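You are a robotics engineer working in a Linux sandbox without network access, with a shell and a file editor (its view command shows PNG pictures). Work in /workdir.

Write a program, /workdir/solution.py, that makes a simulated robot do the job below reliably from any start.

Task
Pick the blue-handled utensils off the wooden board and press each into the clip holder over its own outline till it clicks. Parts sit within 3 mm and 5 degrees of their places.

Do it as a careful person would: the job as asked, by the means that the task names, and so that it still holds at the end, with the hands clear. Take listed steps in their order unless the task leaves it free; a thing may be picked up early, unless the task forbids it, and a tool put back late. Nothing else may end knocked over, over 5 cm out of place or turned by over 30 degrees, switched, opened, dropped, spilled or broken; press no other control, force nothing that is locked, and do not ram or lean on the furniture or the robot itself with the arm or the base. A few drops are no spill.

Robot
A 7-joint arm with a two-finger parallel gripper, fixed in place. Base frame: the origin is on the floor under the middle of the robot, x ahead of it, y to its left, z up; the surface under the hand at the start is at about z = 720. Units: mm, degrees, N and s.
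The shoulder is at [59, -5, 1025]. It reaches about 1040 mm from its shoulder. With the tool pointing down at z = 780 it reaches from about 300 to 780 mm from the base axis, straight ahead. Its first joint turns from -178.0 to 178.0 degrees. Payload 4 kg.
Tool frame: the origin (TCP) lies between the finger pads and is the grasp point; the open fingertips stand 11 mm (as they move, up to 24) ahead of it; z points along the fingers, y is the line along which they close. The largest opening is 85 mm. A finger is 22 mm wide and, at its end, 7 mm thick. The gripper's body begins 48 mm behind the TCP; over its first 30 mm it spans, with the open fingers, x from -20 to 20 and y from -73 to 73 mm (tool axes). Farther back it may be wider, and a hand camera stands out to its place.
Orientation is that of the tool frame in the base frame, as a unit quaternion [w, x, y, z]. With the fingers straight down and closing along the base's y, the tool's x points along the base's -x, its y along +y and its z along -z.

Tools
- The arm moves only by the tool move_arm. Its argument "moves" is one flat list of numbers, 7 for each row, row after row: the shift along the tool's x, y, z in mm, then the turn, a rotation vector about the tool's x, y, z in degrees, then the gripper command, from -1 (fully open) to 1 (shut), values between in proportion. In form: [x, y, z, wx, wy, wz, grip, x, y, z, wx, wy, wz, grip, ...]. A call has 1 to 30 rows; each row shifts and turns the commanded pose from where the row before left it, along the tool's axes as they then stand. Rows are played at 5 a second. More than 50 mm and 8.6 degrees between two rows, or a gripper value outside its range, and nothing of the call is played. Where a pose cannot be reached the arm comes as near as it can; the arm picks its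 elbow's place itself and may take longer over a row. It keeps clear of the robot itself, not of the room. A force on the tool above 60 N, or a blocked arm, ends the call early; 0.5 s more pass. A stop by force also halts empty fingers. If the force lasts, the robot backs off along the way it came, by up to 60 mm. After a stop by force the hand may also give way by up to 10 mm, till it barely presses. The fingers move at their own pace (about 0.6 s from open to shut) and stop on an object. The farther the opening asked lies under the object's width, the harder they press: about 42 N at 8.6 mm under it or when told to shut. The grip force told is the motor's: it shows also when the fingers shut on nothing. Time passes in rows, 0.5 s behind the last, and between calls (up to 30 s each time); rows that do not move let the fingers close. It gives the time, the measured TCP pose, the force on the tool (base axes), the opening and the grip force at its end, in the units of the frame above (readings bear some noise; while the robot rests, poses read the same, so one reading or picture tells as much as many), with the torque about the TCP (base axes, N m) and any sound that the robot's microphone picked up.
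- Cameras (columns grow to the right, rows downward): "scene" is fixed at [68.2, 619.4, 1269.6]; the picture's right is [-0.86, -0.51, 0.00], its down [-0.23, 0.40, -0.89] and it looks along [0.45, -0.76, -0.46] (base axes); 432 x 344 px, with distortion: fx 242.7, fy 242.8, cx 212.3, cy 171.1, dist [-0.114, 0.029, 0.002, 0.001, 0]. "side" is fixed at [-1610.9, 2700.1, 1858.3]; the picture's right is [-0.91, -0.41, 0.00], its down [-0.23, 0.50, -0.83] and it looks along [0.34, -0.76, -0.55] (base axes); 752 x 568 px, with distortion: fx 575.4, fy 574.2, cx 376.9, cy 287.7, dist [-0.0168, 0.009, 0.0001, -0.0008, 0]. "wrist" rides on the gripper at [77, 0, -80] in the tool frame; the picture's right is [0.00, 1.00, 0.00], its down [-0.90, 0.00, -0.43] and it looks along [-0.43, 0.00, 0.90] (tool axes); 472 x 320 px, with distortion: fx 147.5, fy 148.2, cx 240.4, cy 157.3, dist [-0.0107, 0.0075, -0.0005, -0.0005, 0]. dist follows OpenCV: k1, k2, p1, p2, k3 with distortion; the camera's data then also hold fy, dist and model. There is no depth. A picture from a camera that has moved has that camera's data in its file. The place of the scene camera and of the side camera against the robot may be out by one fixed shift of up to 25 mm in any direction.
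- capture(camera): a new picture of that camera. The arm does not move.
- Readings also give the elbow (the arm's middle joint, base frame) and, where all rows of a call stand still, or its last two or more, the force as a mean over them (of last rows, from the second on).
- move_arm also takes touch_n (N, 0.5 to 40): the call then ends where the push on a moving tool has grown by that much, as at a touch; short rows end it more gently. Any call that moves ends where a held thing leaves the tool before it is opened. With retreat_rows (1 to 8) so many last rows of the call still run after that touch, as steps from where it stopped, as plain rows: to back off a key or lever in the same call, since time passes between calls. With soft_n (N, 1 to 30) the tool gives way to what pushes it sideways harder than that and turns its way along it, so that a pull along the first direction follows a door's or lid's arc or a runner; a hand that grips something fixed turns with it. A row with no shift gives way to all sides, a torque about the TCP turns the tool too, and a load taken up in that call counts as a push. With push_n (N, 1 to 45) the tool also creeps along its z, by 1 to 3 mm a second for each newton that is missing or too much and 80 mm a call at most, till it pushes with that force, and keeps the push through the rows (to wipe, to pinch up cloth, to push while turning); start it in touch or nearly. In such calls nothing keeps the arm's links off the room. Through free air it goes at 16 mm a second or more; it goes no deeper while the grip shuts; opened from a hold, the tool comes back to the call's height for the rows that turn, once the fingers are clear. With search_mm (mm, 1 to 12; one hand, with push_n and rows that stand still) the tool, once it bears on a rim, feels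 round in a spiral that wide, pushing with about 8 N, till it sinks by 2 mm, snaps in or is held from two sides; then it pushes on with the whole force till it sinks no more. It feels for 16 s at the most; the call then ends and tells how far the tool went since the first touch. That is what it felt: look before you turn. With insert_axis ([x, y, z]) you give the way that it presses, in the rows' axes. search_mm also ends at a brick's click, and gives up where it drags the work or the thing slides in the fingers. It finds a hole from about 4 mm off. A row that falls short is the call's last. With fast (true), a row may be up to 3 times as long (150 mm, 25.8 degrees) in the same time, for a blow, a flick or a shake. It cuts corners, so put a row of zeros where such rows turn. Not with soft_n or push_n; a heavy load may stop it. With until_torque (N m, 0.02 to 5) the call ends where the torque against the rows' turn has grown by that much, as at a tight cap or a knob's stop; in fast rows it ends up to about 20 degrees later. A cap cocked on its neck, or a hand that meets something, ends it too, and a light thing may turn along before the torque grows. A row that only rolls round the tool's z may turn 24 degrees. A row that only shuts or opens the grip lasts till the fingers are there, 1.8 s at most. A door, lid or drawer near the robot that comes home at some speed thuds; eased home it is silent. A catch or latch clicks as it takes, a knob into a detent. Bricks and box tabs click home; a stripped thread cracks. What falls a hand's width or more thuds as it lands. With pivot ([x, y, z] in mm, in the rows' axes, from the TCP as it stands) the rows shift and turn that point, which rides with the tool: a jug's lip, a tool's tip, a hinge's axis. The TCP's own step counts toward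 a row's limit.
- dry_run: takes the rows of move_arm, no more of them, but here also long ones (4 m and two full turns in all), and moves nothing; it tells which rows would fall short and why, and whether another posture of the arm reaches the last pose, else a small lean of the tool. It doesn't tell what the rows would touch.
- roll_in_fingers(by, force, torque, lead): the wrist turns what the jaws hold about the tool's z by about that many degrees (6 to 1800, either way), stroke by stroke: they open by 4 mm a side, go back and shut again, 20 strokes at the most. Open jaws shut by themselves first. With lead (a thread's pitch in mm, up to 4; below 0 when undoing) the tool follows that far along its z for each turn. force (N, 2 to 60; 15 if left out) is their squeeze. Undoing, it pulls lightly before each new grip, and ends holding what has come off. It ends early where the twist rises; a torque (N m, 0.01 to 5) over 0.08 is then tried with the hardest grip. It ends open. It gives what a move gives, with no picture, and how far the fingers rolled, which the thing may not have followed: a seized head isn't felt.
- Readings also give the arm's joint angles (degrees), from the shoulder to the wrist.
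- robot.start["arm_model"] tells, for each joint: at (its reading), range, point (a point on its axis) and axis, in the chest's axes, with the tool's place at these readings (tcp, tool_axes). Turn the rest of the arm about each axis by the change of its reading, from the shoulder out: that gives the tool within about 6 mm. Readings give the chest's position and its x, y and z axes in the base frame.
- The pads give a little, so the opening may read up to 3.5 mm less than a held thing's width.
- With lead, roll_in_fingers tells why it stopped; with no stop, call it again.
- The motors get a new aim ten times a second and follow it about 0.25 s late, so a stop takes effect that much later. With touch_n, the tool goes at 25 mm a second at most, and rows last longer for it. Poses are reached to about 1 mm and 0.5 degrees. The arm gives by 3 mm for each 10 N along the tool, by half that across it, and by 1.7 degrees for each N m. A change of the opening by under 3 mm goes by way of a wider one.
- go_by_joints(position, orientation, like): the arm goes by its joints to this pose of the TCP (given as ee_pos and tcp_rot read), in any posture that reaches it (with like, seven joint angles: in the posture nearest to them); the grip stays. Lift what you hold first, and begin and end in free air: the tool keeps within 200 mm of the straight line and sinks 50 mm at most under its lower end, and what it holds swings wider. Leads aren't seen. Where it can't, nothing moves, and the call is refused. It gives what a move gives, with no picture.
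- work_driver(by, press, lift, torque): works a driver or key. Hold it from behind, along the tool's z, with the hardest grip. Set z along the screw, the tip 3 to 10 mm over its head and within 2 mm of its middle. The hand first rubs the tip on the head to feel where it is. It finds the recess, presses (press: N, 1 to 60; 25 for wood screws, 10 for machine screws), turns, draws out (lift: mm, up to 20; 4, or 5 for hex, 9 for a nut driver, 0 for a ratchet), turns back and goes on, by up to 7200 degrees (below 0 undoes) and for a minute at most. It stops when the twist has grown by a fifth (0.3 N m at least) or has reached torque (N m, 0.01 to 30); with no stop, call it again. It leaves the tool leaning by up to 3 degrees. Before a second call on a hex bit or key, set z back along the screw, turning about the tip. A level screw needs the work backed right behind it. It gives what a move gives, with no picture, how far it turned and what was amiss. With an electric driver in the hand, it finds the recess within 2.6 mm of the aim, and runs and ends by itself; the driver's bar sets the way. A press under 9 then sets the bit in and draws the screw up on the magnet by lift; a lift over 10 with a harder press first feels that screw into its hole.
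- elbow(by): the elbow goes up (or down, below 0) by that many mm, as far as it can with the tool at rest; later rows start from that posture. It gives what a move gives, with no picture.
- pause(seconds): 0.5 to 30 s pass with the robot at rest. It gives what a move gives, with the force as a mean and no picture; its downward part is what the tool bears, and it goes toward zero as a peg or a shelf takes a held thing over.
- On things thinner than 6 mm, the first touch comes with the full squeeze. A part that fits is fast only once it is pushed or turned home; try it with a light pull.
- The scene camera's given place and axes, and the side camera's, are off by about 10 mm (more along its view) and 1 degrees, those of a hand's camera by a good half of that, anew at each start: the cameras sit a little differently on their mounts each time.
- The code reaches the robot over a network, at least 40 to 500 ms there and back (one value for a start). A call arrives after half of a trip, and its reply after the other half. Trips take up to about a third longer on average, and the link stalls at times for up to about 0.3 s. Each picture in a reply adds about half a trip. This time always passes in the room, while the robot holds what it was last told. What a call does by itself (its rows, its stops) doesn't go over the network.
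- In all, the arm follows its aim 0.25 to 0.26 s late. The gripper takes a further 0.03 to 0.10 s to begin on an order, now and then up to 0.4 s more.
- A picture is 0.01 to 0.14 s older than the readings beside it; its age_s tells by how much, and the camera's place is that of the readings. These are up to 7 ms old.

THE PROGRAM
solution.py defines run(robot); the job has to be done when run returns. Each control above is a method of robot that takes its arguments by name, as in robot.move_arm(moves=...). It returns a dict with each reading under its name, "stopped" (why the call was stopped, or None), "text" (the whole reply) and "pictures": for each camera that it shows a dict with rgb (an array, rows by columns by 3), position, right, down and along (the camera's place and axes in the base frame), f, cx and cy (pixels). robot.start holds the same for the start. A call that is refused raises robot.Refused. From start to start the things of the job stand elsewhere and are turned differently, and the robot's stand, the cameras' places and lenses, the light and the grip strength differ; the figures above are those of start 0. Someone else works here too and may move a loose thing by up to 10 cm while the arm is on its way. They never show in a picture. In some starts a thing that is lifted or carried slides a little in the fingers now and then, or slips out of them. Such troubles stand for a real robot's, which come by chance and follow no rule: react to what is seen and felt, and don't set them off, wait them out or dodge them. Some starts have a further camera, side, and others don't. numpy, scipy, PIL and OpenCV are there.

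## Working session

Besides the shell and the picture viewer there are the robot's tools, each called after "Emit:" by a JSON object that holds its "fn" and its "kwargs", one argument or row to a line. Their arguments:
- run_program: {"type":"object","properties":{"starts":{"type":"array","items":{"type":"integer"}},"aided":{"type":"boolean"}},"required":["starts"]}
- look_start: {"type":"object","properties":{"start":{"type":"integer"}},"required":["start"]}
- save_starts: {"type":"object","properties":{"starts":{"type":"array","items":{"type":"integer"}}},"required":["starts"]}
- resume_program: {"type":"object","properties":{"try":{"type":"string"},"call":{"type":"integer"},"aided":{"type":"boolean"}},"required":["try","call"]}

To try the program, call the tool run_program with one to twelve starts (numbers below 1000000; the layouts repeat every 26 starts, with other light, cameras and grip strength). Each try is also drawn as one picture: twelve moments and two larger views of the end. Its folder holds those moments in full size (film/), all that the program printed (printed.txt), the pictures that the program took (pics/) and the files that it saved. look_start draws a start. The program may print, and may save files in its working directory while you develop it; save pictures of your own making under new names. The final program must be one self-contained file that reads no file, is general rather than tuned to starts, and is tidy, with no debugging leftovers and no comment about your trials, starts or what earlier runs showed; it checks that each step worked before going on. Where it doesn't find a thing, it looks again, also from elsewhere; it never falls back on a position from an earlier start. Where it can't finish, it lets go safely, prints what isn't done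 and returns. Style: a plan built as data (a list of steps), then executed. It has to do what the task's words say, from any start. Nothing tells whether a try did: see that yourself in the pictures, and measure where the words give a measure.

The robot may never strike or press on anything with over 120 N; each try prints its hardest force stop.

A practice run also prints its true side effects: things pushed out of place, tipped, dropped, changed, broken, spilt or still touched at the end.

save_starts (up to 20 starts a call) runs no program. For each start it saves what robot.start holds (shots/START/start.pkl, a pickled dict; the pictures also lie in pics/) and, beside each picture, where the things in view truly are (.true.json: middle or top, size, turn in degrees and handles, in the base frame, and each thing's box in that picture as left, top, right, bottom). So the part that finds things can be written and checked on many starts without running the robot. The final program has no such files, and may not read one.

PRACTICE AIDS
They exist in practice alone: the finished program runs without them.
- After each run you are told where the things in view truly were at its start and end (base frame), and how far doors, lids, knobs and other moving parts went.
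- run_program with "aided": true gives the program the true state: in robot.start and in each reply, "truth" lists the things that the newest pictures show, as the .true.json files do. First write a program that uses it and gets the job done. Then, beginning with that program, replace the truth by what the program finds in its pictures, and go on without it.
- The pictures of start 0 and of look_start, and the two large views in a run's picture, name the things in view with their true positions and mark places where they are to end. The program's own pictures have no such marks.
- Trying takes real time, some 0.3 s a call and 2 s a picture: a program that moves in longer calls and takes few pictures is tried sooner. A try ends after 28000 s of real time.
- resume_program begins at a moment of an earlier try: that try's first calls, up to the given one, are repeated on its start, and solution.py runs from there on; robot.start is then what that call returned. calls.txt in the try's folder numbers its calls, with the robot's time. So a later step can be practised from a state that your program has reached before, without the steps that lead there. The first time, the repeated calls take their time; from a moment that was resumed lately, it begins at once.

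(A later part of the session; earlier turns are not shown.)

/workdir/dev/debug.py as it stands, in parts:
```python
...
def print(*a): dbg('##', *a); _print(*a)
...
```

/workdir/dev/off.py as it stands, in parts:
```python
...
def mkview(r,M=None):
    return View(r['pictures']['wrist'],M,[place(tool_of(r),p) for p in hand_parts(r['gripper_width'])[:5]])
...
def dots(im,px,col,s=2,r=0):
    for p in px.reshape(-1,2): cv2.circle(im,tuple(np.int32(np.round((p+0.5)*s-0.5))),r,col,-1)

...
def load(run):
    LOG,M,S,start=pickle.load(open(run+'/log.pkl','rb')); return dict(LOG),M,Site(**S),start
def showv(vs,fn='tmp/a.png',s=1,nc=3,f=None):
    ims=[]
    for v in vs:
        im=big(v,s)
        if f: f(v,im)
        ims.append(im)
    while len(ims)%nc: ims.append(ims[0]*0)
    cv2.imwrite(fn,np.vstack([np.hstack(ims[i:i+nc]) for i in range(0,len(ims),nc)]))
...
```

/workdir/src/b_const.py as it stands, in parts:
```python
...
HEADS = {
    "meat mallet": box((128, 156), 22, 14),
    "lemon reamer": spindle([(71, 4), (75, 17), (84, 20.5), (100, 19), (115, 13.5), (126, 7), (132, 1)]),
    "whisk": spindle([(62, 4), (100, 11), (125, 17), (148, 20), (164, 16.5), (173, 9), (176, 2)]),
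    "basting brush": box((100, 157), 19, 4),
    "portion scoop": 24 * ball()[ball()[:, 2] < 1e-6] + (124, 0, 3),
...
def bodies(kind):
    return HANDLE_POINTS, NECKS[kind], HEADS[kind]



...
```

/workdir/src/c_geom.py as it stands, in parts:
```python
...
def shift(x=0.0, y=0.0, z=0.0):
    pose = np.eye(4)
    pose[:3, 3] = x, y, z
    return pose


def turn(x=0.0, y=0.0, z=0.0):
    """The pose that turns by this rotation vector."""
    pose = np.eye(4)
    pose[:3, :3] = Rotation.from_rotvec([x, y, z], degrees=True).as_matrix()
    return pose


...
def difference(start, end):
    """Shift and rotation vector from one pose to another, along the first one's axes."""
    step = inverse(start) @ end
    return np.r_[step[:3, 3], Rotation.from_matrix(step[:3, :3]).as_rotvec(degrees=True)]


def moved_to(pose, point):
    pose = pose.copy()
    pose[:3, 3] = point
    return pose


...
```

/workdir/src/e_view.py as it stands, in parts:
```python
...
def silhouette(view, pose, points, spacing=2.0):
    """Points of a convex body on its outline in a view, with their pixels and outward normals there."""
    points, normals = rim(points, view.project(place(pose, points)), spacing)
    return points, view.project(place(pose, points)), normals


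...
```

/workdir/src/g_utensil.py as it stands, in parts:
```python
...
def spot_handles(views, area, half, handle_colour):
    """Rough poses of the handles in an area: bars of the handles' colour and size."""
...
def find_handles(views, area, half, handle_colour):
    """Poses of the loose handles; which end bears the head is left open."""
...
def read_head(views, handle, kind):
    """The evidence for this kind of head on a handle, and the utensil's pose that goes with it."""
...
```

```bash
cd /workdir; cat src/f_holder.py; cat dev/debug.py; cat dev/off.py; cat dev/build.sh
```

```text
# ---------------------------------------------------------------- finding the holder

def spot_holder(view, middle, reach):
    """Rough pose of the holder and a score: a plate on wood, with blue outlines on one half."""
    cell, size = 8.0, 61
    axis = np.arange(-reach, reach, cell)
    points = grid(axis + middle[0], axis + middle[1], PLATE_HEIGHT)
    pixels = view.project(points)
    rgb, shown = sample(view.rgb, pixels), view.shows(pixels)
    wood, blue = (np.float32(test(rgb) & shown) for test in (is_wood, is_blue))
    offsets = (np.arange(size) - size // 2) * cell
    best_score, best_pose = -1.0, None
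    for angle in range(0, 360, 4):
        x, y, _ = np.moveaxis(place(turn(z=-angle), grid(offsets, offsets)), -1, 0)
        plate = (np.abs(x) < PLATE[0]) & (np.abs(y) < PLATE[1])
        around = ~plate & (x > -PLATE[0]) & (x < PLATE[0] + 50) & (np.abs(y) < PLATE[1] + 50)
        outlines = plate & (x > 10) & (x < 100)
        pockets = plate & (x < -10)

        def share(mask, zone):
            return cv2.filter2D(mask, -1, np.float32(zone / zone.sum()), borderType=cv2.BORDER_CONSTANT)

        blue_share = share(blue, outlines)
        score = (share(wood, around) - 2 * share(wood, plate)
                 + np.minimum(blue_share - share(blue, pockets) / 2, 0.2)) * np.minimum(blue_share * 10, 1)
        row, column = np.unravel_index(score.argmax(), score.shape)
        if score[row, column] > best_score:
            best_score, best_pose = score[row, column], shift(*points[row, column]) @ turn(z=angle)
    return best_pose, best_score


def plate_edges(view, holder, reach):
    """Points on the plate's rim, with the places and normals of the edges that the view shows there."""
    corners = box((-PLATE[0], PLATE[0]), PLATE[1], 0)
    points, outward = rim(corners, corners[:, :2], 6.0)
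    outward = np.c_[outward, np.zeros(len(points))]
    pixels = view.project(place(holder, points))
    along = view.project(place(holder, points + np.cross([0, 0, 1], outward))) - pixels
    normals = unit(along) @ [[0, 1], [-1, 0]]
    found, steepness, inside, outside = view.edges(view.rgb[..., 2], pixels, normals, reach)
    side_hidden = ((place(inverse(holder), view.pose[:3, 3]) - points) * outward).sum(1) < 10
    good = (side_hidden & (steepness > 5) & view.shows(pixels) & is_wood(outside) & ~is_wood(inside)
            & (inside.sum(1) > outside.sum(1)))
    return points[good], found[good], normals[good]


def fit_holder(views, holder, mount):
    """Fit the holder's pose and the camera's mount to the plate's edges in the views."""
    def unpack(values):
        return holder @ shift(*values[:3]) @ turn(z=values[3]), mount @ nudge(values[4:])

    stiffness = np.r_[0.002, 0.002, 0.01, 0.002, [0.03] * 3, [0.3] * 3]
    values = np.zeros(10)
    for reach in (40, 24, 12, 6, 3, 2):
        pose, fitted_mount = unpack(values)
        for view in views:
            view.mount = fitted_mount
        edges = [plate_edges(view, pose, reach) for view in views]

        def misses(values):
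            pose, fitted_mount = unpack(values)
            return np.concatenate([((view.project(place(pose, points), fitted_mount) - found) * normals).sum(1)
                                   for view, (points, found, normals) in zip(views, edges)])

        values = least_squares(lambda v: np.r_[misses(v), v * stiffness], values,
                               loss="soft_l1", f_scale=0.3, x_scale="jac").x
    pose, fitted_mount = unpack(values)
    for view in views:
        view.mount = fitted_mount
    fitting = np.concatenate([points for points, _, _ in edges])[np.abs(misses(values)) < 0.8]
    if min((np.abs(fitting[:, axis]) > PLATE[axis] - 0.1).sum() for axis in (0, 1)) < 12 * len(views):
        raise Trouble("the holder's plate does not show clearly")
    return pose, fitted_mount


def read_outlines(views, holder):
    """The slot of each kind of utensil, from the shapes that are printed on the plate."""
    xs, ys = np.arange(62.0, 182), np.arange(-27.0, 28)
    costs = np.zeros((len(HEADS), len(SLOTS)))
    for column, (x, y, _) in enumerate(SLOTS):
        blue = np.nan_to_num(plan_view(views, holder @ shift(x, y), grid(xs, ys), lambda view: is_blue(view.rgb))) > 0.4
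        width = (np.abs(ys) * blue).max(1)
        for row, (kind, head) in enumerate(HEADS.items()):
            outline = rim(head, head[:, :2], 0.5)[0]
            outline = outline[outline[:, 1] > 0]
            outline = outline[np.argsort(outline[:, 0])]
            expected = np.interp(xs, outline[:, 0], outline[:, 1], left=3.5, right=0)
            costs[row, column] = np.abs(width - expected).mean()
    rows, columns = linear_sum_assignment(costs)
    if costs[rows, columns].mean() > 4:
        raise Trouble("the outlines on the holder do not show clearly")
    return {kind: shift(*SLOTS[column]) for kind, column in zip(HEADS, columns)}


def find_board(views, holder):
    """Pose of the middle of the board's top face, and its half sizes."""
    cell = 1.5
    xs, ys = np.arange(-400, 400, cell), np.arange(-700, 700, cell)
    frame = holder @ shift(z=-PLATE_THICKNESS)
    points = grid(xs, ys)
    wood = np.nan_to_num(plan_view(views, frame, points, lambda view: is_wood(view.rgb))) > 0.6
    wood = cv2.morphologyEx(np.uint8(wood), cv2.MORPH_OPEN, np.ones((7, 7), np.uint8)) > 0
    plate = (np.abs(points[..., :2]) < PLATE + 5).all(-1)
    _, labels = cv2.connectedComponents(np.uint8(wood | plate))
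    wood &= labels == labels[plate][0]
    if wood.sum() * cell ** 2 < 4 * PLATE.prod():
        raise Trouble("the board does not show clearly")
    spots = points[wood]
    angle = (cv2.minAreaRect(np.float32(spots[:, :2]))[2] + 45) % 90 - 45
    spots = place(turn(z=-angle), spots)
    limits = []
    for values in spots[:, :2].T:
        counts, bins = np.histogram(values, np.arange(values.min() - cell / 2, values.max() + cell, cell))
        wide = np.flatnonzero(counts * cell > 60)
        limits.append((bins[wide[0]], bins[wide[-1] + 1]))
    return frame @ turn(z=angle) @ shift(*np.mean(limits, axis=1)), np.ptp(limits, axis=1) / 2


def find_walls(views, board, half):
    """Poses at the foot of the dark walls that end the counter beside the board; x points into the wall."""
    walls = []
    for side in (-1, 1):
        frame = board @ turn(z=90 * side) @ shift(half[1], 0, -BOARD_THICKNESS)
        xs = np.arange(5.0, 220)
        light = plan_view(views, frame, grid(xs, np.arange(-half[0], half[0], 5)), lambda view: view.rgb.mean(-1))
        profile = np.ma.median(np.ma.masked_invalid(light), axis=1).filled(np.nan)
        known = np.isfinite(profile)
        profile = np.log(np.interp(xs, xs[known], profile[known]) + 5) if known.any() else np.zeros(len(xs))
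        falls = [np.median(profile[max(0, i - 25):i]) - np.median(profile[i:i + 60]) for i in range(15, 160)]
        index = 15 + int(np.argmax(falls))
        if max(falls) > 0.3:
            near = np.arange(max(3, index - 25), index + 25)
            walls.append(frame @ shift(xs[near[np.argmax(profile[near - 3] - profile[near + 3])]]))
    return walls


def find_clutter(views, board, half, utensils):
    """Points of the board that show no wood, apart from the utensils."""
    points = grid(*(np.arange(-size + 10, size - 10, 5) for size in half))
    covered = ~(plan_view(views, board, points, lambda view: is_wood(view.rgb)) > 0.5)
    points = place(board, points[cv2.erode(np.uint8(covered), np.ones((2, 2), np.uint8)) > 0])
    for pose in utensils:
        x, y, _ = place(inverse(pose), points).T
        points = points[(x < -70) | (x > 190) | (np.abs(y) > 40)]
    return points


# ================= development layer
import pickle, time as _time, traceback as _tb
np.set_printoptions(suppress=True, precision=1, linewidth=200)
_LOG = []; _OUT = []; _T = {}; _print = print
def dbg(*a): _OUT.append(' '.join(str(x) for x in a))
def print(*a): dbg('##', *a); _print(*a)
def _true(kind):
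    t = _T.get('blue-handled ' + kind)
    return t
class _Spy:
    def __init__(s, r): s._r = r; s.start = r.start; s.Refused = r.Refused; s.job = None; s.n = 0; s.wall = 999; s.j3 = 0; s.t = 0
    def __getattr__(s, name):
        f = getattr(s._r, name)
        def g(**k):
            r = f(**k); s.n += 1; s.t = r.get('t', s.t)
            for t in r.get('truth', []) or []: _T[t['name']] = t
            if name == 'capture':
                _LOG.append((s.n, {**{a: b for a, b in s.job.arm.reply.items() if a not in ('pictures', 'truth', 'arm_model')}, **r}))
            else:
                if r.get('stopped') or r.get('heard') or np.linalg.norm(r['contact_force']) > 5 or 'out of reach' in r['text']:
                    dbg(f'   [{s.n}] stop:', str(r.get('stopped'))[:60], r.get('heard', ''), np.array(r['ee_pos']), 'F', np.array(r['contact_force']), 'M', np.round(r['moment'], 2).tolist(), 'w', r['gripper_width'], 'REACH' if 'out of reach' in r['text'] else '')
                s.j3 = max(s.j3, abs(r['joint angles'][2]))
                for w in s.job.site.walls: s.wall = min(s.wall, -place(inverse(w), r['elbow'])[0])
            return r
        return g
def _wrap(cls, name, after):
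    f = getattr(cls, name) if cls else globals()[name]
    def g(*a, **k):
        t = _time.process_time(); r = f(*a, **k); after(r, _time.process_time() - t, *a); return r
    setattr(cls, name, g) if cls else globals().__setitem__(name, g)
def _hv(job, p): return difference(job.site.holder, p)
def _uv(job, p):
    q = inverse(job.site.holder) @ p; return f'({q[0,3]:.0f},{q[1,3]:.0f},{q[2,3]:.0f} h{heading(q):.0f} p{np.degrees(np.arcsin(q[2,0])):.0f})'
def _held(job): return difference(FINGERS_DOWN, job.held)
_wrap(Job, 'find_holder', lambda r, t, j: dbg(f'[{j.robot.n}] holder', j.site.holder[:3, 3], round(heading(j.site.holder), 1), 'mount', difference(np.eye(4), j.mount), 'board', _uv(j, j.site.board), j.site.board_half, f'{t:.0f}s'))
_wrap(Job, 'survey', lambda r, t, j: dbg(f'[{j.robot.n}] survey', {k.split()[-1]: _uv(j, p) for k, p in j.site.loose.items()}, 'walls', [_uv(j, w) for w in j.site.walls], 'board', _uv(j, j.site.board), j.site.board_half, f'{t:.0f}s'))
_wrap(Job, 'inspect', lambda r, t, j, k: dbg(f'[{j.robot.n}] inspect', k, r, _uv(j, j.site.loose[k]), f'{t:.0f}s'))
_wrap(None, 'plan_grasp', lambda r, t, s, a, k: dbg('   grasp', difference(levelled(s.loose[k]), r[0] @ FINGERS_DOWN), r[1], f'{t:.0f}s'))
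def _ch(r, t, j):
    tr = _true(j.kind); U = j.arm.pose @ j.held; e = ''
    if tr and j.robot.start.get('truth'):
        c = place(U, [tr['size'][1] / 2 - 52, 0, 0]); e = ('err', (c - tr['centre']) @ U[:3, :3], tr['size'])
    dbg(f'[{j.robot.n}] held', _held(j), 'share', round(_S[0], 2), 'w', j.arm.width, *e)
_S = [0, None]
def _fh(r, t, *a): _S[0] = r[1]; _S[1] = difference(a[1], r[0])
_wrap(None, 'fit_handle', _fh)
_wrap(Job, 'check_hold', _ch)
_wrap(Job, 'sits_in_clip', lambda r, t, j, v, k: dbg(f'[{j.robot.n}] sits', k, r, round(j.cover, 2)))
_wrap(Job, 'press_in', lambda r, t, j: dbg(f'[{j.robot.n}] pressed', difference(j.site.seat(j.kind), j.arm.pose @ j.held), 'F', j.arm.force))
_wrap(Job, 'set_down', lambda r, t, j: dbg(f'[{j.robot.n}] set down', _uv(j, j.arm.pose), f'{t:.0f}s'))
for _s in PLAN: _s.action = getattr(Job, _s.action.__name__)
_init = Job.__init__
def _i(self, robot): robot.job = self; _init(self, robot)
Job.__init__ = _i
_run = run
def run(robot):
    spy = _Spy(robot)
    try: _run(spy)
    except Exception: print(_tb.format_exc())
    dbg('calls', spy.n, 'time', spy.t, 'cpu', round(_time.process_time()), 'max J3', spy.j3, 'elbow-wall', round(spy.wall))
    open('dbg.txt', 'w').write('\n'.join(_OUT) + '\n')
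    pickle.dump((_LOG, spy.job.mount, vars(spy.job.site), {k: v for k, v in robot.start.items() if k != 'pictures'}), open('log.pkl', 'wb'))
import glob,pickle,time,json,sys,os
exec(''.join(open(f).read() for f in sorted(glob.glob('src/*.py'))))
np.set_printoptions(suppress=True,precision=1,linewidth=200)
RUNS=sorted(glob.glob('runs/00[89]_start*'),key=lambda s:int(s.split('start')[1]))
def getlog(run):
    log,T=pickle.load(open(run+'/log.pkl','rb')); return dict(log),T
def true_holder(T):
    h=T['utensil clip holder']; return shift(h['centre'][0],h['centre'][1],740)@turn(z=h['yaw']+90)

def tool_of(r):
    w,x,y,z=r['tcp_rot']; p=shift(*r['ee_pos']); p[:3,:3]=Rotation.from_quat([x,y,z,w]).as_matrix(); return p
def mkview(r,M=None):
    return View(r['pictures']['wrist'],M,[place(tool_of(r),p) for p in hand_parts(r['gripper_width'])[:5]])
def true_utensil(t,z=None):
    return shift(t['centre'][0],t['centre'][1],t['centre'][2] if z is None else z)@turn(z=t['yaw']+90)@shift(52-t['size'][1]/2)
def big(v,s=2):
    return cv2.resize(np.uint8(np.clip(v.rgb,0,255))[...,::-1],None,fx=s,fy=s,interpolation=cv2.INTER_CUBIC)
def dots(im,px,col,s=2,r=0):
    for p in px.reshape(-1,2): cv2.circle(im,tuple(np.int32(np.round((p+0.5)*s-0.5))),r,col,-1)

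def printed_of(H,slots):
    return [place(H@moved_to(sl,[*sl[:2,3],0]),b*(1,1,0)) for k,sl in slots.items() for b in (HANDLE_POINTS,NECKS[k],HEADS[k])]
SL={k:shift(*s) for k,s in zip(HEADS,SLOTS)}
def load(run):
    LOG,M,S,start=pickle.load(open(run+'/log.pkl','rb')); return dict(LOG),M,Site(**S),start
def showv(vs,fn='tmp/a.png',s=1,nc=3,f=None):
    ims=[]
    for v in vs:
        im=big(v,s)
        if f: f(v,im)
        ims.append(im)
    while len(ims)%nc: ims.append(ims[0]*0)
    cv2.imwrite(fn,np.vstack([np.hstack(ims[i:i+nc]) for i in range(0,len(ims),nc)]))
def truth_pose(t,sign=1):
    k=t['name'][13:]; zc={'portion scoop':-5.5}.get(k,0)
    return shift(*t['centre'])@turn(z=t['yaw']+90)@turn(y=-sign*t.get('tilt',0))@shift(52-t['size'][1]/2,0,-zc)
def inhand(runs):
    for run in runs:
        L,M,site,start=load(run)
        for n,r in L.items():
            if 20<r['gripper_width']<25 and r.get('truth'):
                tool=tool_of(r)
                c=[(np.linalg.norm(difference(tool@shift(z=17)@FINGERS_DOWN,truth_pose(t,s))[:3]),truth_pose(t,s),t) for t in r['truth'] if t['name'].startswith('blue') for s in (1,-1)]
                if c:
                    d,U,t=min(c,key=lambda a:a[0])
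                    if d<15: yield run,n,mkview(r,M),tool,U,t
cd /workdir; cat src/*.py > solution.py; if [ "$1" != final ]; then cat dev/debug.py >> solution.py; fi; python3 -c "import solution" && wc -l solution.py
```

```bash
cd /workdir; ls runs/013_start32 runs/013_start32/film; ls runs/013_start32/pics | wc -l; cut -c1-200 runs/013_start32/dbg.txt; cat runs/013_start32/printed.txt
```

```text
runs/013_start32:
calls.txt
dbg.txt
film
film.png
log.pkl
pics
printed.txt
solution.py

runs/013_start32/film:
00_0s.png
01_41s.png
02_87s.png
03_145s.png
04_214s.png
05_266s.png
06_399s.png
07_531s.png
08_736s.png
09_1036s.png
10_1149s.png
11_1301s.png
550
[14] holder [ 674.2 -105.3  739.2] 0.1 mount [-0.2  2.1 -6.8  0.1  0.5  0.6] board (36,76,-7 h-0 p0) [174.  394.5] 10s
[31] survey {'mallet': '(51,-206,4 h-178 p1)', 'reamer': '(-55,-284,8 h2 p4)', 'whisk': '(-153,248,1 h-171 p-1)', 'brush': '(47,459,-1 h178 p-1)', 'scoop': '(-56,381,4 h3 p4)'} walls ['(34,-383,-19 h-
[37] inspect whisk True (-153,248,2 h-171 p-2) 2s
   grasp [ 0.  -0.  16.5 -0.  -0.   0. ] 36 0s
[45] held [  0.5   0.  -16.5   0.    1.2   0. ] share 1.09 w 22.0
   [46] stop: stopped in row 7: the held thing left the tool; the commande  [545.2 115.8 839.8] F [ 0.2  0.6 -0.7] M [0.0, 0.04, -0.02] w 0.0 
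## seat the whisk: the arm stopped on its way (stopped in row 7: the held thing left the tool; the commanded pose is now the measured one)
[65] survey {'mallet': '(51,-206,4 h-178 p1)', 'reamer': '(-55,-285,7 h2 p5)', 'whisk': '(-154,247,1 h-172 p-0)', 'brush': '(47,458,-0 h178 p-1)', 'scoop': '(-56,381,4 h3 p4)'} walls ['(33,-383,-19 h-
[71] inspect whisk True (-154,247,2 h-172 p-2) 2s
   grasp [ 0.   0.  16.5 -0.   0.  -0. ] 36 0s
[80] held [ -0.9   0.  -17.7   0.    1.2   0. ] share 1.06 w 21.7
   [81] stop: stopped in row 26: the held thing left the tool; the command  [603.  -71.5 840.4] F [-0.2 -0.9  0.6] M [0.07, 0.0, -0.01] w 0.1 
## seat the whisk: the arm stopped on its way (stopped in row 26: the held thing left the tool; the commanded pose is now the measured one)
[100] survey {'mallet': '(51,-206,4 h-178 p1)', 'reamer': '(-55,-284,7 h2 p5)', 'whisk': '(-82,80,36 h62 p-10)', 'brush': '(47,458,-0 h178 p-1)', 'scoop': '(-57,381,4 h3 p4)'} walls ['(33,-383,-19 h-9
[105] inspect whisk True (-81,79,35 h62 p-8) 2s
   grasp [-0.   0.  16.5 -0.  -0.   0. ] 36 0s
[113] held [  0.1   0.  -17.5   0.    7.    0. ] share 0.96 w 23.3
[115] held [  0.6   0.  -17.3   0.    6.7   0. ] share 0.84 w 23.3
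   [119] stop: stopped in row 8: the force on the tool changed by as much a  [ 611.5 -105.8  788.6] F [1.3 0.2 1. ] M [-0.01, 0.04, 0.0] w 23.3 
[121] held [  0.4   0.  -17.5   0.    7.2   0. ] share 0.92 w 23.3
   [129] stop: None  [ 612.4 -105.1  783.6] F [-2.5 -1.2  6.7] M [-0.08, -0.13, -0.03] w 23.3 
   [130] stop: None  [ 612.6 -105.3  783.5] F [-1.7 -0.4  9.5] M [-0.06, -0.06, -0.02] w 23.3 
   [131] stop: None  [ 612.8 -104.8  782.5] F [-2.5 -0.5 11.9] M [-0.09, 0.01, 0.06] w 23.1 
   [132] stop: None snap [ 612.7 -104.9  781. ] F [-0.5 -0.4 10.7] M [-0.01, -0.08, 0.04] w 22.2 
[132] pressed [ 1.2  0.5 -0.  -0.  -0.4  0. ] F [-1.7  0.3 11.3]
[135] sits whisk True 1.0
[141] inspect basting brush True (48,458,3 h178 p-1) 2s
   grasp [ 2.3  0.  16.3 -0.   8.   0. ] 36 0s
## seat the basting brush: the handle is not between the fingers
[169] survey {'mallet': '(51,-206,4 h-178 p1)', 'reamer': '(-55,-285,7 h2 p5)', 'brush': '(50,457,0 h177 p-1)', 'scoop': '(-56,381,4 h3 p4)'} walls ['(35,-383,-19 h-90 p0)', '(35,684,-19 h90 p0)'] boa
[175] inspect basting brush True (51,457,2 h178 p-1) 2s
   grasp [ 2.3  0.  16.3 -0.   8.   0. ] 36 1s
## seat the basting brush: the handle is not between the fingers
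[203] survey {'mallet': '(51,-206,4 h-178 p1)', 'reamer': '(-55,-284,7 h2 p4)', 'brush': '(51,457,-0 h177 p-1)', 'scoop': '(-56,381,4 h3 p4)'} walls ['(36,-383,-19 h-90 p0)', '(36,684,-19 h90 p0)'] bo
[209] inspect basting brush True (52,456,2 h177 p-1) 2s
   grasp [ 2.3  0.  16.3 -0.   8.   0. ] 36 0s
[218] held [  1.    0.  -16.8   0.   -6.4  -0. ] share 1.05 w 22.3
   [219] stop: stopped in row 30: the held thing left the tool; the command  [622.5 -25.7 837.1] F [ 0.2 -1.7 -0.2] M [0.14, 0.02, -0.04] w 0.2 
## seat the basting brush: the arm stopped on its way (stopped in row 30: the held thing left the tool; the commanded pose is now the measured one)
[238] survey {'mallet': '(51,-206,4 h-178 p1)', 'reamer': '(-55,-285,7 h2 p4)', 'brush': '(-54,135,26 h50 p-5)', 'scoop': '(-56,381,4 h3 p4)'} walls ['(33,-383,-19 h-90 p0)', '(38,685,-19 h90 p0)'] bo
## seat the basting brush: it is not where it was last seen
[260] survey {'mallet': '(51,-206,4 h-178 p1)', 'reamer': '(-55,-285,7 h2 p4)', 'brush': '(-54,135,26 h50 p-5)', 'scoop': '(-56,381,4 h3 p4)'} walls ['(35,-383,-19 h-90 p0)', '(35,684,-19 h90 p0)'] bo
[265] inspect portion scoop True (-56,381,5 h3 p3) 2s
   grasp [ 0.   0.  16.5 -0.  -0.   0. ] 36 0s
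[274] held [ -0.4   0.  -16.3   0.   -2.9  -0. ] share 1.11 w 22.0
   [276] stop: stopped in row 10: the force on the tool changed by as much   [614.4 276.8 759.9] F [ 0.9 -0.2  1.1] M [-0.01, 0.23, 0.01] w 22.0 
[279] set down (-60,381,66 h-0 p0) 0s
[284] inspect portion scoop True (-59,382,5 h0 p3) 1s
   grasp [ 0.   0.  16.5 -0.  -0.   0. ] 36 0s
[292] held [ -1.    0.  -17.    0.   -3.3  -0. ] share 1.14 w 22.1
[294] held [ -1.1   0.  -16.5   0.   -3.5  -0. ] share 1.03 w 22.1
## seat the portion scoop: the handle has slid too far in the fingers
   [296] stop: stopped in row 7: the force on the tool changed by as much a  [616.2 116.1 770.2] F [-0.6 -0.1  0.8] M [-0.02, 0.07, 0.02] w 22.1 
[299] set down (-57,221,78 h0 p-1) 0s
[316] survey {'mallet': '(51,-206,4 h-178 p1)', 'reamer': '(-55,-284,7 h2 p4)', 'brush': '(-54,134,27 h50 p-5)', 'scoop': '(-61,225,13 h9 p15)'} walls ['(33,-383,-19 h-90 p0)', '(39,685,-19 h90 p0)'] 
[321] inspect portion scoop True (-61,226,14 h9 p14) 2s
   grasp [ 0.   0.  16.5 -0.  -0.   0. ] 36 0s
[330] held [  2.3   0.  -16.2   0.  -12.8  -0. ] share 0.86 w 21.9
   [332] stop: stopped in row 7: the force on the tool changed by as much a  [615.7 118.4 769.8] F [ 0.3 -0.5  0.5] M [-0.01, 0.11, -0.02] w 21.9 
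[335] set down (-52,223,77 h-0 p-10) 0s
[340] inspect portion scoop True (-62,228,14 h5 p14) 2s
   grasp [ 0.  -0.  16.5 -0.  -0.   0. ] 36 0s
[348] held [  1.3   0.  -17.4   0.  -14.4  -0. ] share 0.81 w 21.9
[350] held [  3.2   0.  -17.8   0.  -11.9  -0. ] share 0.64 w 21.9
## seat the portion scoop: the handle has slid too far in the fingers
   [352] stop: stopped in row 2: the force on the tool changed by as much a  [613.6 118.1 784.3] F [-0.7  0.   0. ] M [0.0, 0.04, 0.01] w 21.9 
[355] set down (-53,221,91 h-0 p-9) 0s
[372] survey {'mallet': '(51,-206,4 h-178 p1)', 'reamer': '(-55,-285,7 h2 p5)', 'brush': '(-54,134,27 h51 p-5)', 'scoop': '(-57,229,13 h8 p14)'} walls ['(35,-383,-19 h-90 p0)', '(35,684,-19 h90 p0)'] 
[377] inspect portion scoop True (-57,229,15 h8 p14) 2s
   grasp [ 0.   0.  16.5 -0.  -0.   0. ] 36 0s
[386] held [ -0.3   0.  -17.9   0.  -11.1  -0. ] share 0.93 w 22.1
   [387] stop: stopped in row 7: the held thing left the tool; the commande  [614.7 115.1 783.3] F [-0.4  0.3  0. ] M [0.04, 0.02, -0.01] w 0.0 
## seat the portion scoop: the arm stopped on its way (stopped in row 7: the held thing left the tool; the commanded pose is now the measured one)
[406] survey {'mallet': '(51,-206,4 h-178 p1)', 'reamer': '(-55,-285,7 h2 p5)', 'brush': '(-54,135,27 h50 p-4)', 'scoop': '(-50,241,5 h15 p2)'} walls ['(36,-383,-19 h-90 p0)', '(36,683,-19 h90 p0)'] b
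[411] inspect portion scoop True (-51,242,5 h15 p1) 3s
   grasp [ 0.   0.  16.5 -0.   0.   0. ] 36 0s
[420] held [ -0.5   0.  -13.7   0.   -3.   -0. ] share 0.7 w 23.2
   [422] stop: stopped in row 5: the force on the tool changed by as much a  [617.  138.  768.9] F [0.8 0.2 1.2] M [0.0, -0.07, 0.04] w 22.8 
[425] set down (-57,243,78 h0 p0) 0s
[430] inspect portion scoop True (-57,238,14 h4 p14) 2s
   grasp [ 0.   0.  16.5 -0.   0.   0. ] 36 0s
[439] held [  1.    0.  -15.6   0.  -12.7  -0. ] share 0.78 w 22.0
[441] held [ -1.6   0.  -15.8   0.  -14.3  -0. ] share 0.6 w 22.0
## seat the portion scoop: the handle has slid too far in the fingers
   [443] stop: stopped in row 7: the force on the tool changed by as much a  [620.8 116.3 767.9] F [0.6 0.4 0. ] M [-0.02, 0.01, -0.01] w 22.0 
[446] set down (-45,222,75 h-0 p-11) 0s
[463] survey {'mallet': '(51,-206,4 h-178 p1)', 'reamer': '(-55,-285,7 h2 p4)', 'brush': '(-54,134,27 h49 p-5)', 'scoop': '(-58,226,13 h7 p14)'} walls ['(33,-383,-19 h-90 p0)', '(38,685,-19 h90 p0)'] 
[468] inspect lemon reamer True (-55,-285,5 h2 p4) 2s
   grasp [ 0.   0.  16.5 -0.   0.  -0. ] 36 0s
[477] held [ -2.5   0.  -14.5   0.   -5.6  -0. ] share 1.14 w 22.0
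[479] held [ -2.8   0.  -15.    0.   -4.6  -0. ] share 1.07 w 22.0
   [486] stop: None snap [ 618.  -165.   778.7] F [ 1.5  1.7 -2.7] M [0.0, 0.06, -0.04] w 22.0 
[486] pressed [-0.3  0.9  0.2  0.1  0.1 -0.1] F [ 1.7  1.3 -1.4]
[489] sits lemon reamer True 1.0
[494] inspect meat mallet True (52,-206,4 h-178 p2) 2s
   grasp [ 1.2 -1.2 16.4  4.   4.   0. ] 36 0s
[503] held [  1.6   0.  -14.9   0.   -4.7  -0. ] share 0.94 w 22.4
[506] held [ -0.3   0.  -16.4   0.   -5.4  -0. ] share 1.03 w 22.4
   [513] stop: None snap [ 615.9 -225.1  780. ] F [-0.4  1.4  2.1] M [0.18, 0.09, -0.06] w 22.1 
[513] pressed [-0.3  1.4 -0.   0.4 -0.2  0.1] F [-0.7  1.2  2.2]
[516] sits meat mallet True 1.0
[521] sits meat mallet True 1.0
[521] sits whisk True 1.0
[521] sits lemon reamer True 1.0
[538] survey {'brush': '(-54,134,27 h49 p-5)', 'scoop': '(-58,226,13 h8 p14)'} walls ['(36,-383,-19 h-90 p0)', '(36,684,-19 h90 p0)'] board (36,89,-7 h0 p0) [174.  407.2] 10s
## seat the basting brush: it is not where it was last seen
[560] survey {'brush': '(-54,134,27 h49 p-5)', 'scoop': '(-58,226,13 h7 p15)'} walls ['(36,-383,-19 h-90 p0)', '(36,684,-19 h90 p0)'] board (36,89,-7 h0 p0) [174.  407.2] 9s
## seat the basting brush: it is not where it was last seen
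[582] survey {'brush': '(-54,134,27 h50 p-5)', 'scoop': '(-58,226,13 h7 p14)'} walls ['(35,-382,-19 h-90 p0)', '(35,684,-19 h90 p0)'] board (35,89,-7 h0 p0) [174.8 407.2] 10s
## seat the basting brush: it is not where it was last seen
[604] survey {'brush': '(-54,134,27 h49 p-5)', 'scoop': '(-58,226,13 h8 p15)'} walls ['(35,-383,-19 h-90 p0)'] board (35,89,-7 h0 p0) [174.8 407.2] 8s
## seat the basting brush: it is not where it was last seen
[626] survey {'brush': '(-54,134,27 h49 p-5)', 'scoop': '(-58,226,13 h7 p15)'} walls ['(34,-382,-19 h-90 p0)', '(37,685,-19 h90 p0)'] board (35,89,-7 h-0 p0) [174. 408.] 10s
[631] inspect portion scoop True (-58,226,13 h7 p14) 2s
   grasp [ 0.  -0.  16.5 -0.   0.   0. ] 36 0s
[640] held [  0.5   0.  -16.2   0.  -12.9  -0. ] share 0.93 w 22.0
   [642] stop: stopped in row 7: the force on the tool changed by as much a  [618.6 116.  769.3] F [-0.6  0.   1.1] M [-0.03, -0.06, -0.01] w 22.0 
[645] set down (-48,220,75 h-0 p-10) 0s
[650] inspect portion scoop True (-61,225,14 h5 p15) 2s
   grasp [ 0.   0.  16.5 -0.   0.   0. ] 36 0s
[659] held [  1.5   0.  -18.7   0.  -13.8  -0. ] share 0.93 w 21.8
[661] held [  1.1   0.  -20.    0.  -12.   -0. ] share 0.75 w 21.8
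## seat the portion scoop: the handle has slid too far in the fingers
   [663] stop: stopped in row 3: the force on the tool changed by as much a  [617.1 114.9 785.8] F [-0.3 -0.3 -1.4] M [0.01, 0.04, -0.01] w 21.8 
[666] set down (-49,221,94 h-0 p-9) 0s
[683] survey {'brush': '(-54,133,27 h50 p-5)', 'scoop': '(-57,226,13 h10 p14)'} walls ['(34,-383,-19 h-90 p0)', '(37,684,-19 h90 p0)'] board (35,89,-7 h-0 p0) [174. 408.] 9s
[688] inspect portion scoop True (-57,226,15 h10 p14) 2s
   grasp [-0.   0.  16.5 -0.  -0.   0. ] 36 0s
[696] held [  0.8   0.  -17.3   0.  -13.3  -0. ] share 0.9 w 21.9
   [697] stop: stopped in row 7: the held thing left the tool; the commande  [618.6 115.7 782.6] F [-0.4  0.  -0.1] M [-0.01, 0.02, 0.01] w 0.0 
## seat the portion scoop: the arm stopped on its way (stopped in row 7: the held thing left the tool; the commanded pose is now the measured one)
[716] survey {'brush': '(-53,133,27 h51 p-5)', 'scoop': '(-54,253,12 h-2 p13)'} walls ['(36,-383,-19 h-90 p0)', '(36,684,-19 h90 p0)'] board (36,89,-7 h0 p0) [174.  407.2] 9s
[721] inspect portion scoop True (-55,253,13 h-3 p13) 2s
   grasp [ 0.   0.  16.5 -0.  -0.   0. ] 36 0s
[729] held [ -1.9   0.  -17.6   0.  -13.2  -0. ] share 0.89 w 22.0
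   [731] stop: stopped in row 10: the force on the tool changed by as much   [620.6 155.8 760.1] F [-0.3  0.3  0.8] M [0.01, -0.04, 0.01] w 22.0 
[734] set down (-44,261,68 h-0 p-10) 0s
[739] inspect portion scoop True (-56,262,5 h0 p3) 2s
   grasp [ 0.   0.  16.5 -0.  -0.   0. ] 36 0s
[747] held [  1.1   0.  -16.2   0.   -3.4  -0. ] share 1.08 w 21.7
[749] held [  0.7   0.  -16.    0.   -3.5  -0. ] share 0.95 w 21.7
## seat the portion scoop: the handle has slid too far in the fingers
   [751] stop: stopped in row 8: the force on the tool changed by as much a  [615.5 115.9 768.9] F [-0.3  1.6 -0.1] M [0.0, -0.07, 0.03] w 21.7 
[754] set down (-60,221,75 h0 p-0) 0s
[771] survey {'brush': '(-56,132,26 h49 p-4)', 'scoop': '(-60,226,13 h8 p14)'} walls ['(36,-384,-19 h-90 p0)'] board (36,88,-7 h0 p0) [174. 408.] 11s
[776] inspect portion scoop True (-61,226,14 h8 p14) 2s
   grasp [ 0.   0.  16.5 -0.  -0.   0. ] 36 0s
[784] held [  1.5   0.  -15.4   0.  -13.1  -0. ] share 0.86 w 21.9
   [786] stop: stopped in row 7: the force on the tool changed by as much a  [617.  117.7 768.7] F [ 0.2 -0.8  0.2] M [0.03, 0.06, 0.01] w 21.9 
[789] set down (-48,222,77 h-0 p-10) 0s
[794] inspect portion scoop True (-62,227,13 h7 p14) 2s
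   grasp [ 0.  -0.  16.5 -0.   0.  -0. ] 36 0s
[802] held [  0.7   0.  -16.8   0.  -12.6  -0. ] share 0.87 w 21.9
[804] held [  1.1   0.  -17.5   0.  -11.7  -0. ] share 0.69 w 21.9
## seat the portion scoop: the handle has slid too far in the fingers
   [806] stop: stopped in row 3: the force on the tool changed by as much a  [617.4 115.7 783.7] F [-0.4  0.  -1.2] M [-0.03, 0.02, 0.0] w 21.9 
[809] set down (-50,220,92 h0 p-9) 0s
[814] sits meat mallet True 1.0
[814] sits lemon reamer True 1.0
[814] sits whisk True 1.0
## Not seated: basting brush, portion scoop
calls 814 time 1301.3 cpu 315 max J3 66.2 elbow-wall 312
seat the whisk: the arm stopped on its way (stopped in row 7: the held thing left the tool; the commanded pose is now the measured one)
seat the whisk: the arm stopped on its way (stopped in row 26: the held thing left the tool; the commanded pose is now the measured one)
seat the basting brush: the handle is not between the fingers
seat the basting brush: the handle is not between the fingers
seat the basting brush: the arm stopped on its way (stopped in row 30: the held thing left the tool; the commanded pose is now the measured one)
seat the basting brush: it is not where it was last seen
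seat the portion scoop: the handle has slid too far in the fingers
seat the portion scoop: the handle has slid too far in the fingers
seat the portion scoop: the arm stopped on its way (stopped in row 7: the held thing left the tool; the commanded pose is now the measured one)
seat the portion scoop: the handle has slid too far in the fingers
seat the basting brush: it is not where it was last seen
seat the basting brush: it is not where it was last seen
seat the basting brush: it is not where it was last seen
seat the basting brush: it is not where it was last seen
seat the portion scoop: the handle has slid too far in the fingers
seat the portion scoop: the arm stopped on its way (stopped in row 7: the held thing left the tool; the commanded pose is now the measured one)
seat the portion scoop: the handle has slid too far in the fingers
seat the portion scoop: the handle has slid too far in the fingers
Not seated: basting brush, portion scoop
```

View /workdir/runs/013_start32/film.png

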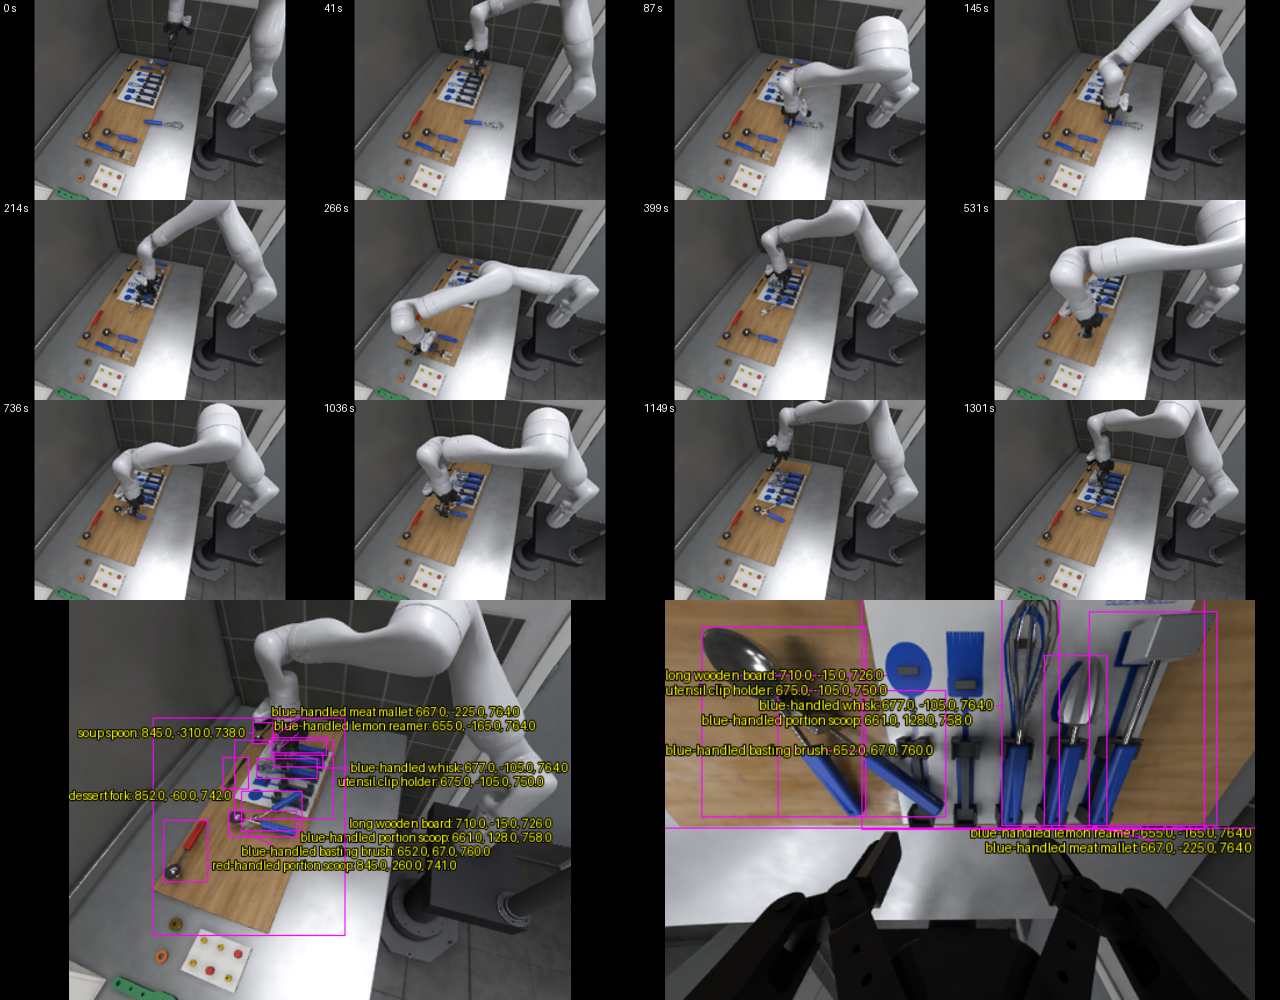

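```bash
cd /workdir; cat > tmp/t1.py <<'E'
exec(open('dev/off.py').read())
L,M,site,start=load('runs/013_start32')
print([n for n in L if 236<n<262])
ns=[n for n in L if 238<n<246][:2]
vs=[mkview(L[n],M) for n in ns]
site.seated={'whisk'}
exp=site.holder@shift(-54,135,26)@turn(z=50)@turn(y=5)
area=moved_to(site.board,[*exp[:2,3],site.board[2,3]])
rough=spot_handles(vs,area,(180,180),site.loose_blue)
print([difference(site.holder,r) for r in rough])
hs=find_handles(vs,area,(180,180),site.loose_blue)
for h in hs:
    print(difference(site.holder,h),{k:round(read_head(vs,h,k)[0],2) for k in HEADS})
def f(v,im):
    for h in hs:
        p=read_head(vs,h,'basting brush')[1]
        for b in bodies('basting brush'): dots(im,silhouette(v,p,b,4)[1],(0,255,0),2)
showv(vs,s=2,nc=1,f=f)
E
python3 tmp/t1.py
```

```text
[238, 241, 243, 246, 248, 250, 252, 254, 256, 258, 260]
[array([-54., 135.,  31.,   0.,   0.,  48.])]
[-54.5 135.6  27.9  -5.3  11.8  50.1] {'meat mallet': np.float64(0.34), 'lemon reamer': np.float64(0.41), 'whisk': np.float64(0.49), 'basting brush': np.float64(0.48), 'portion scoop': np.float64(0.49)}
```

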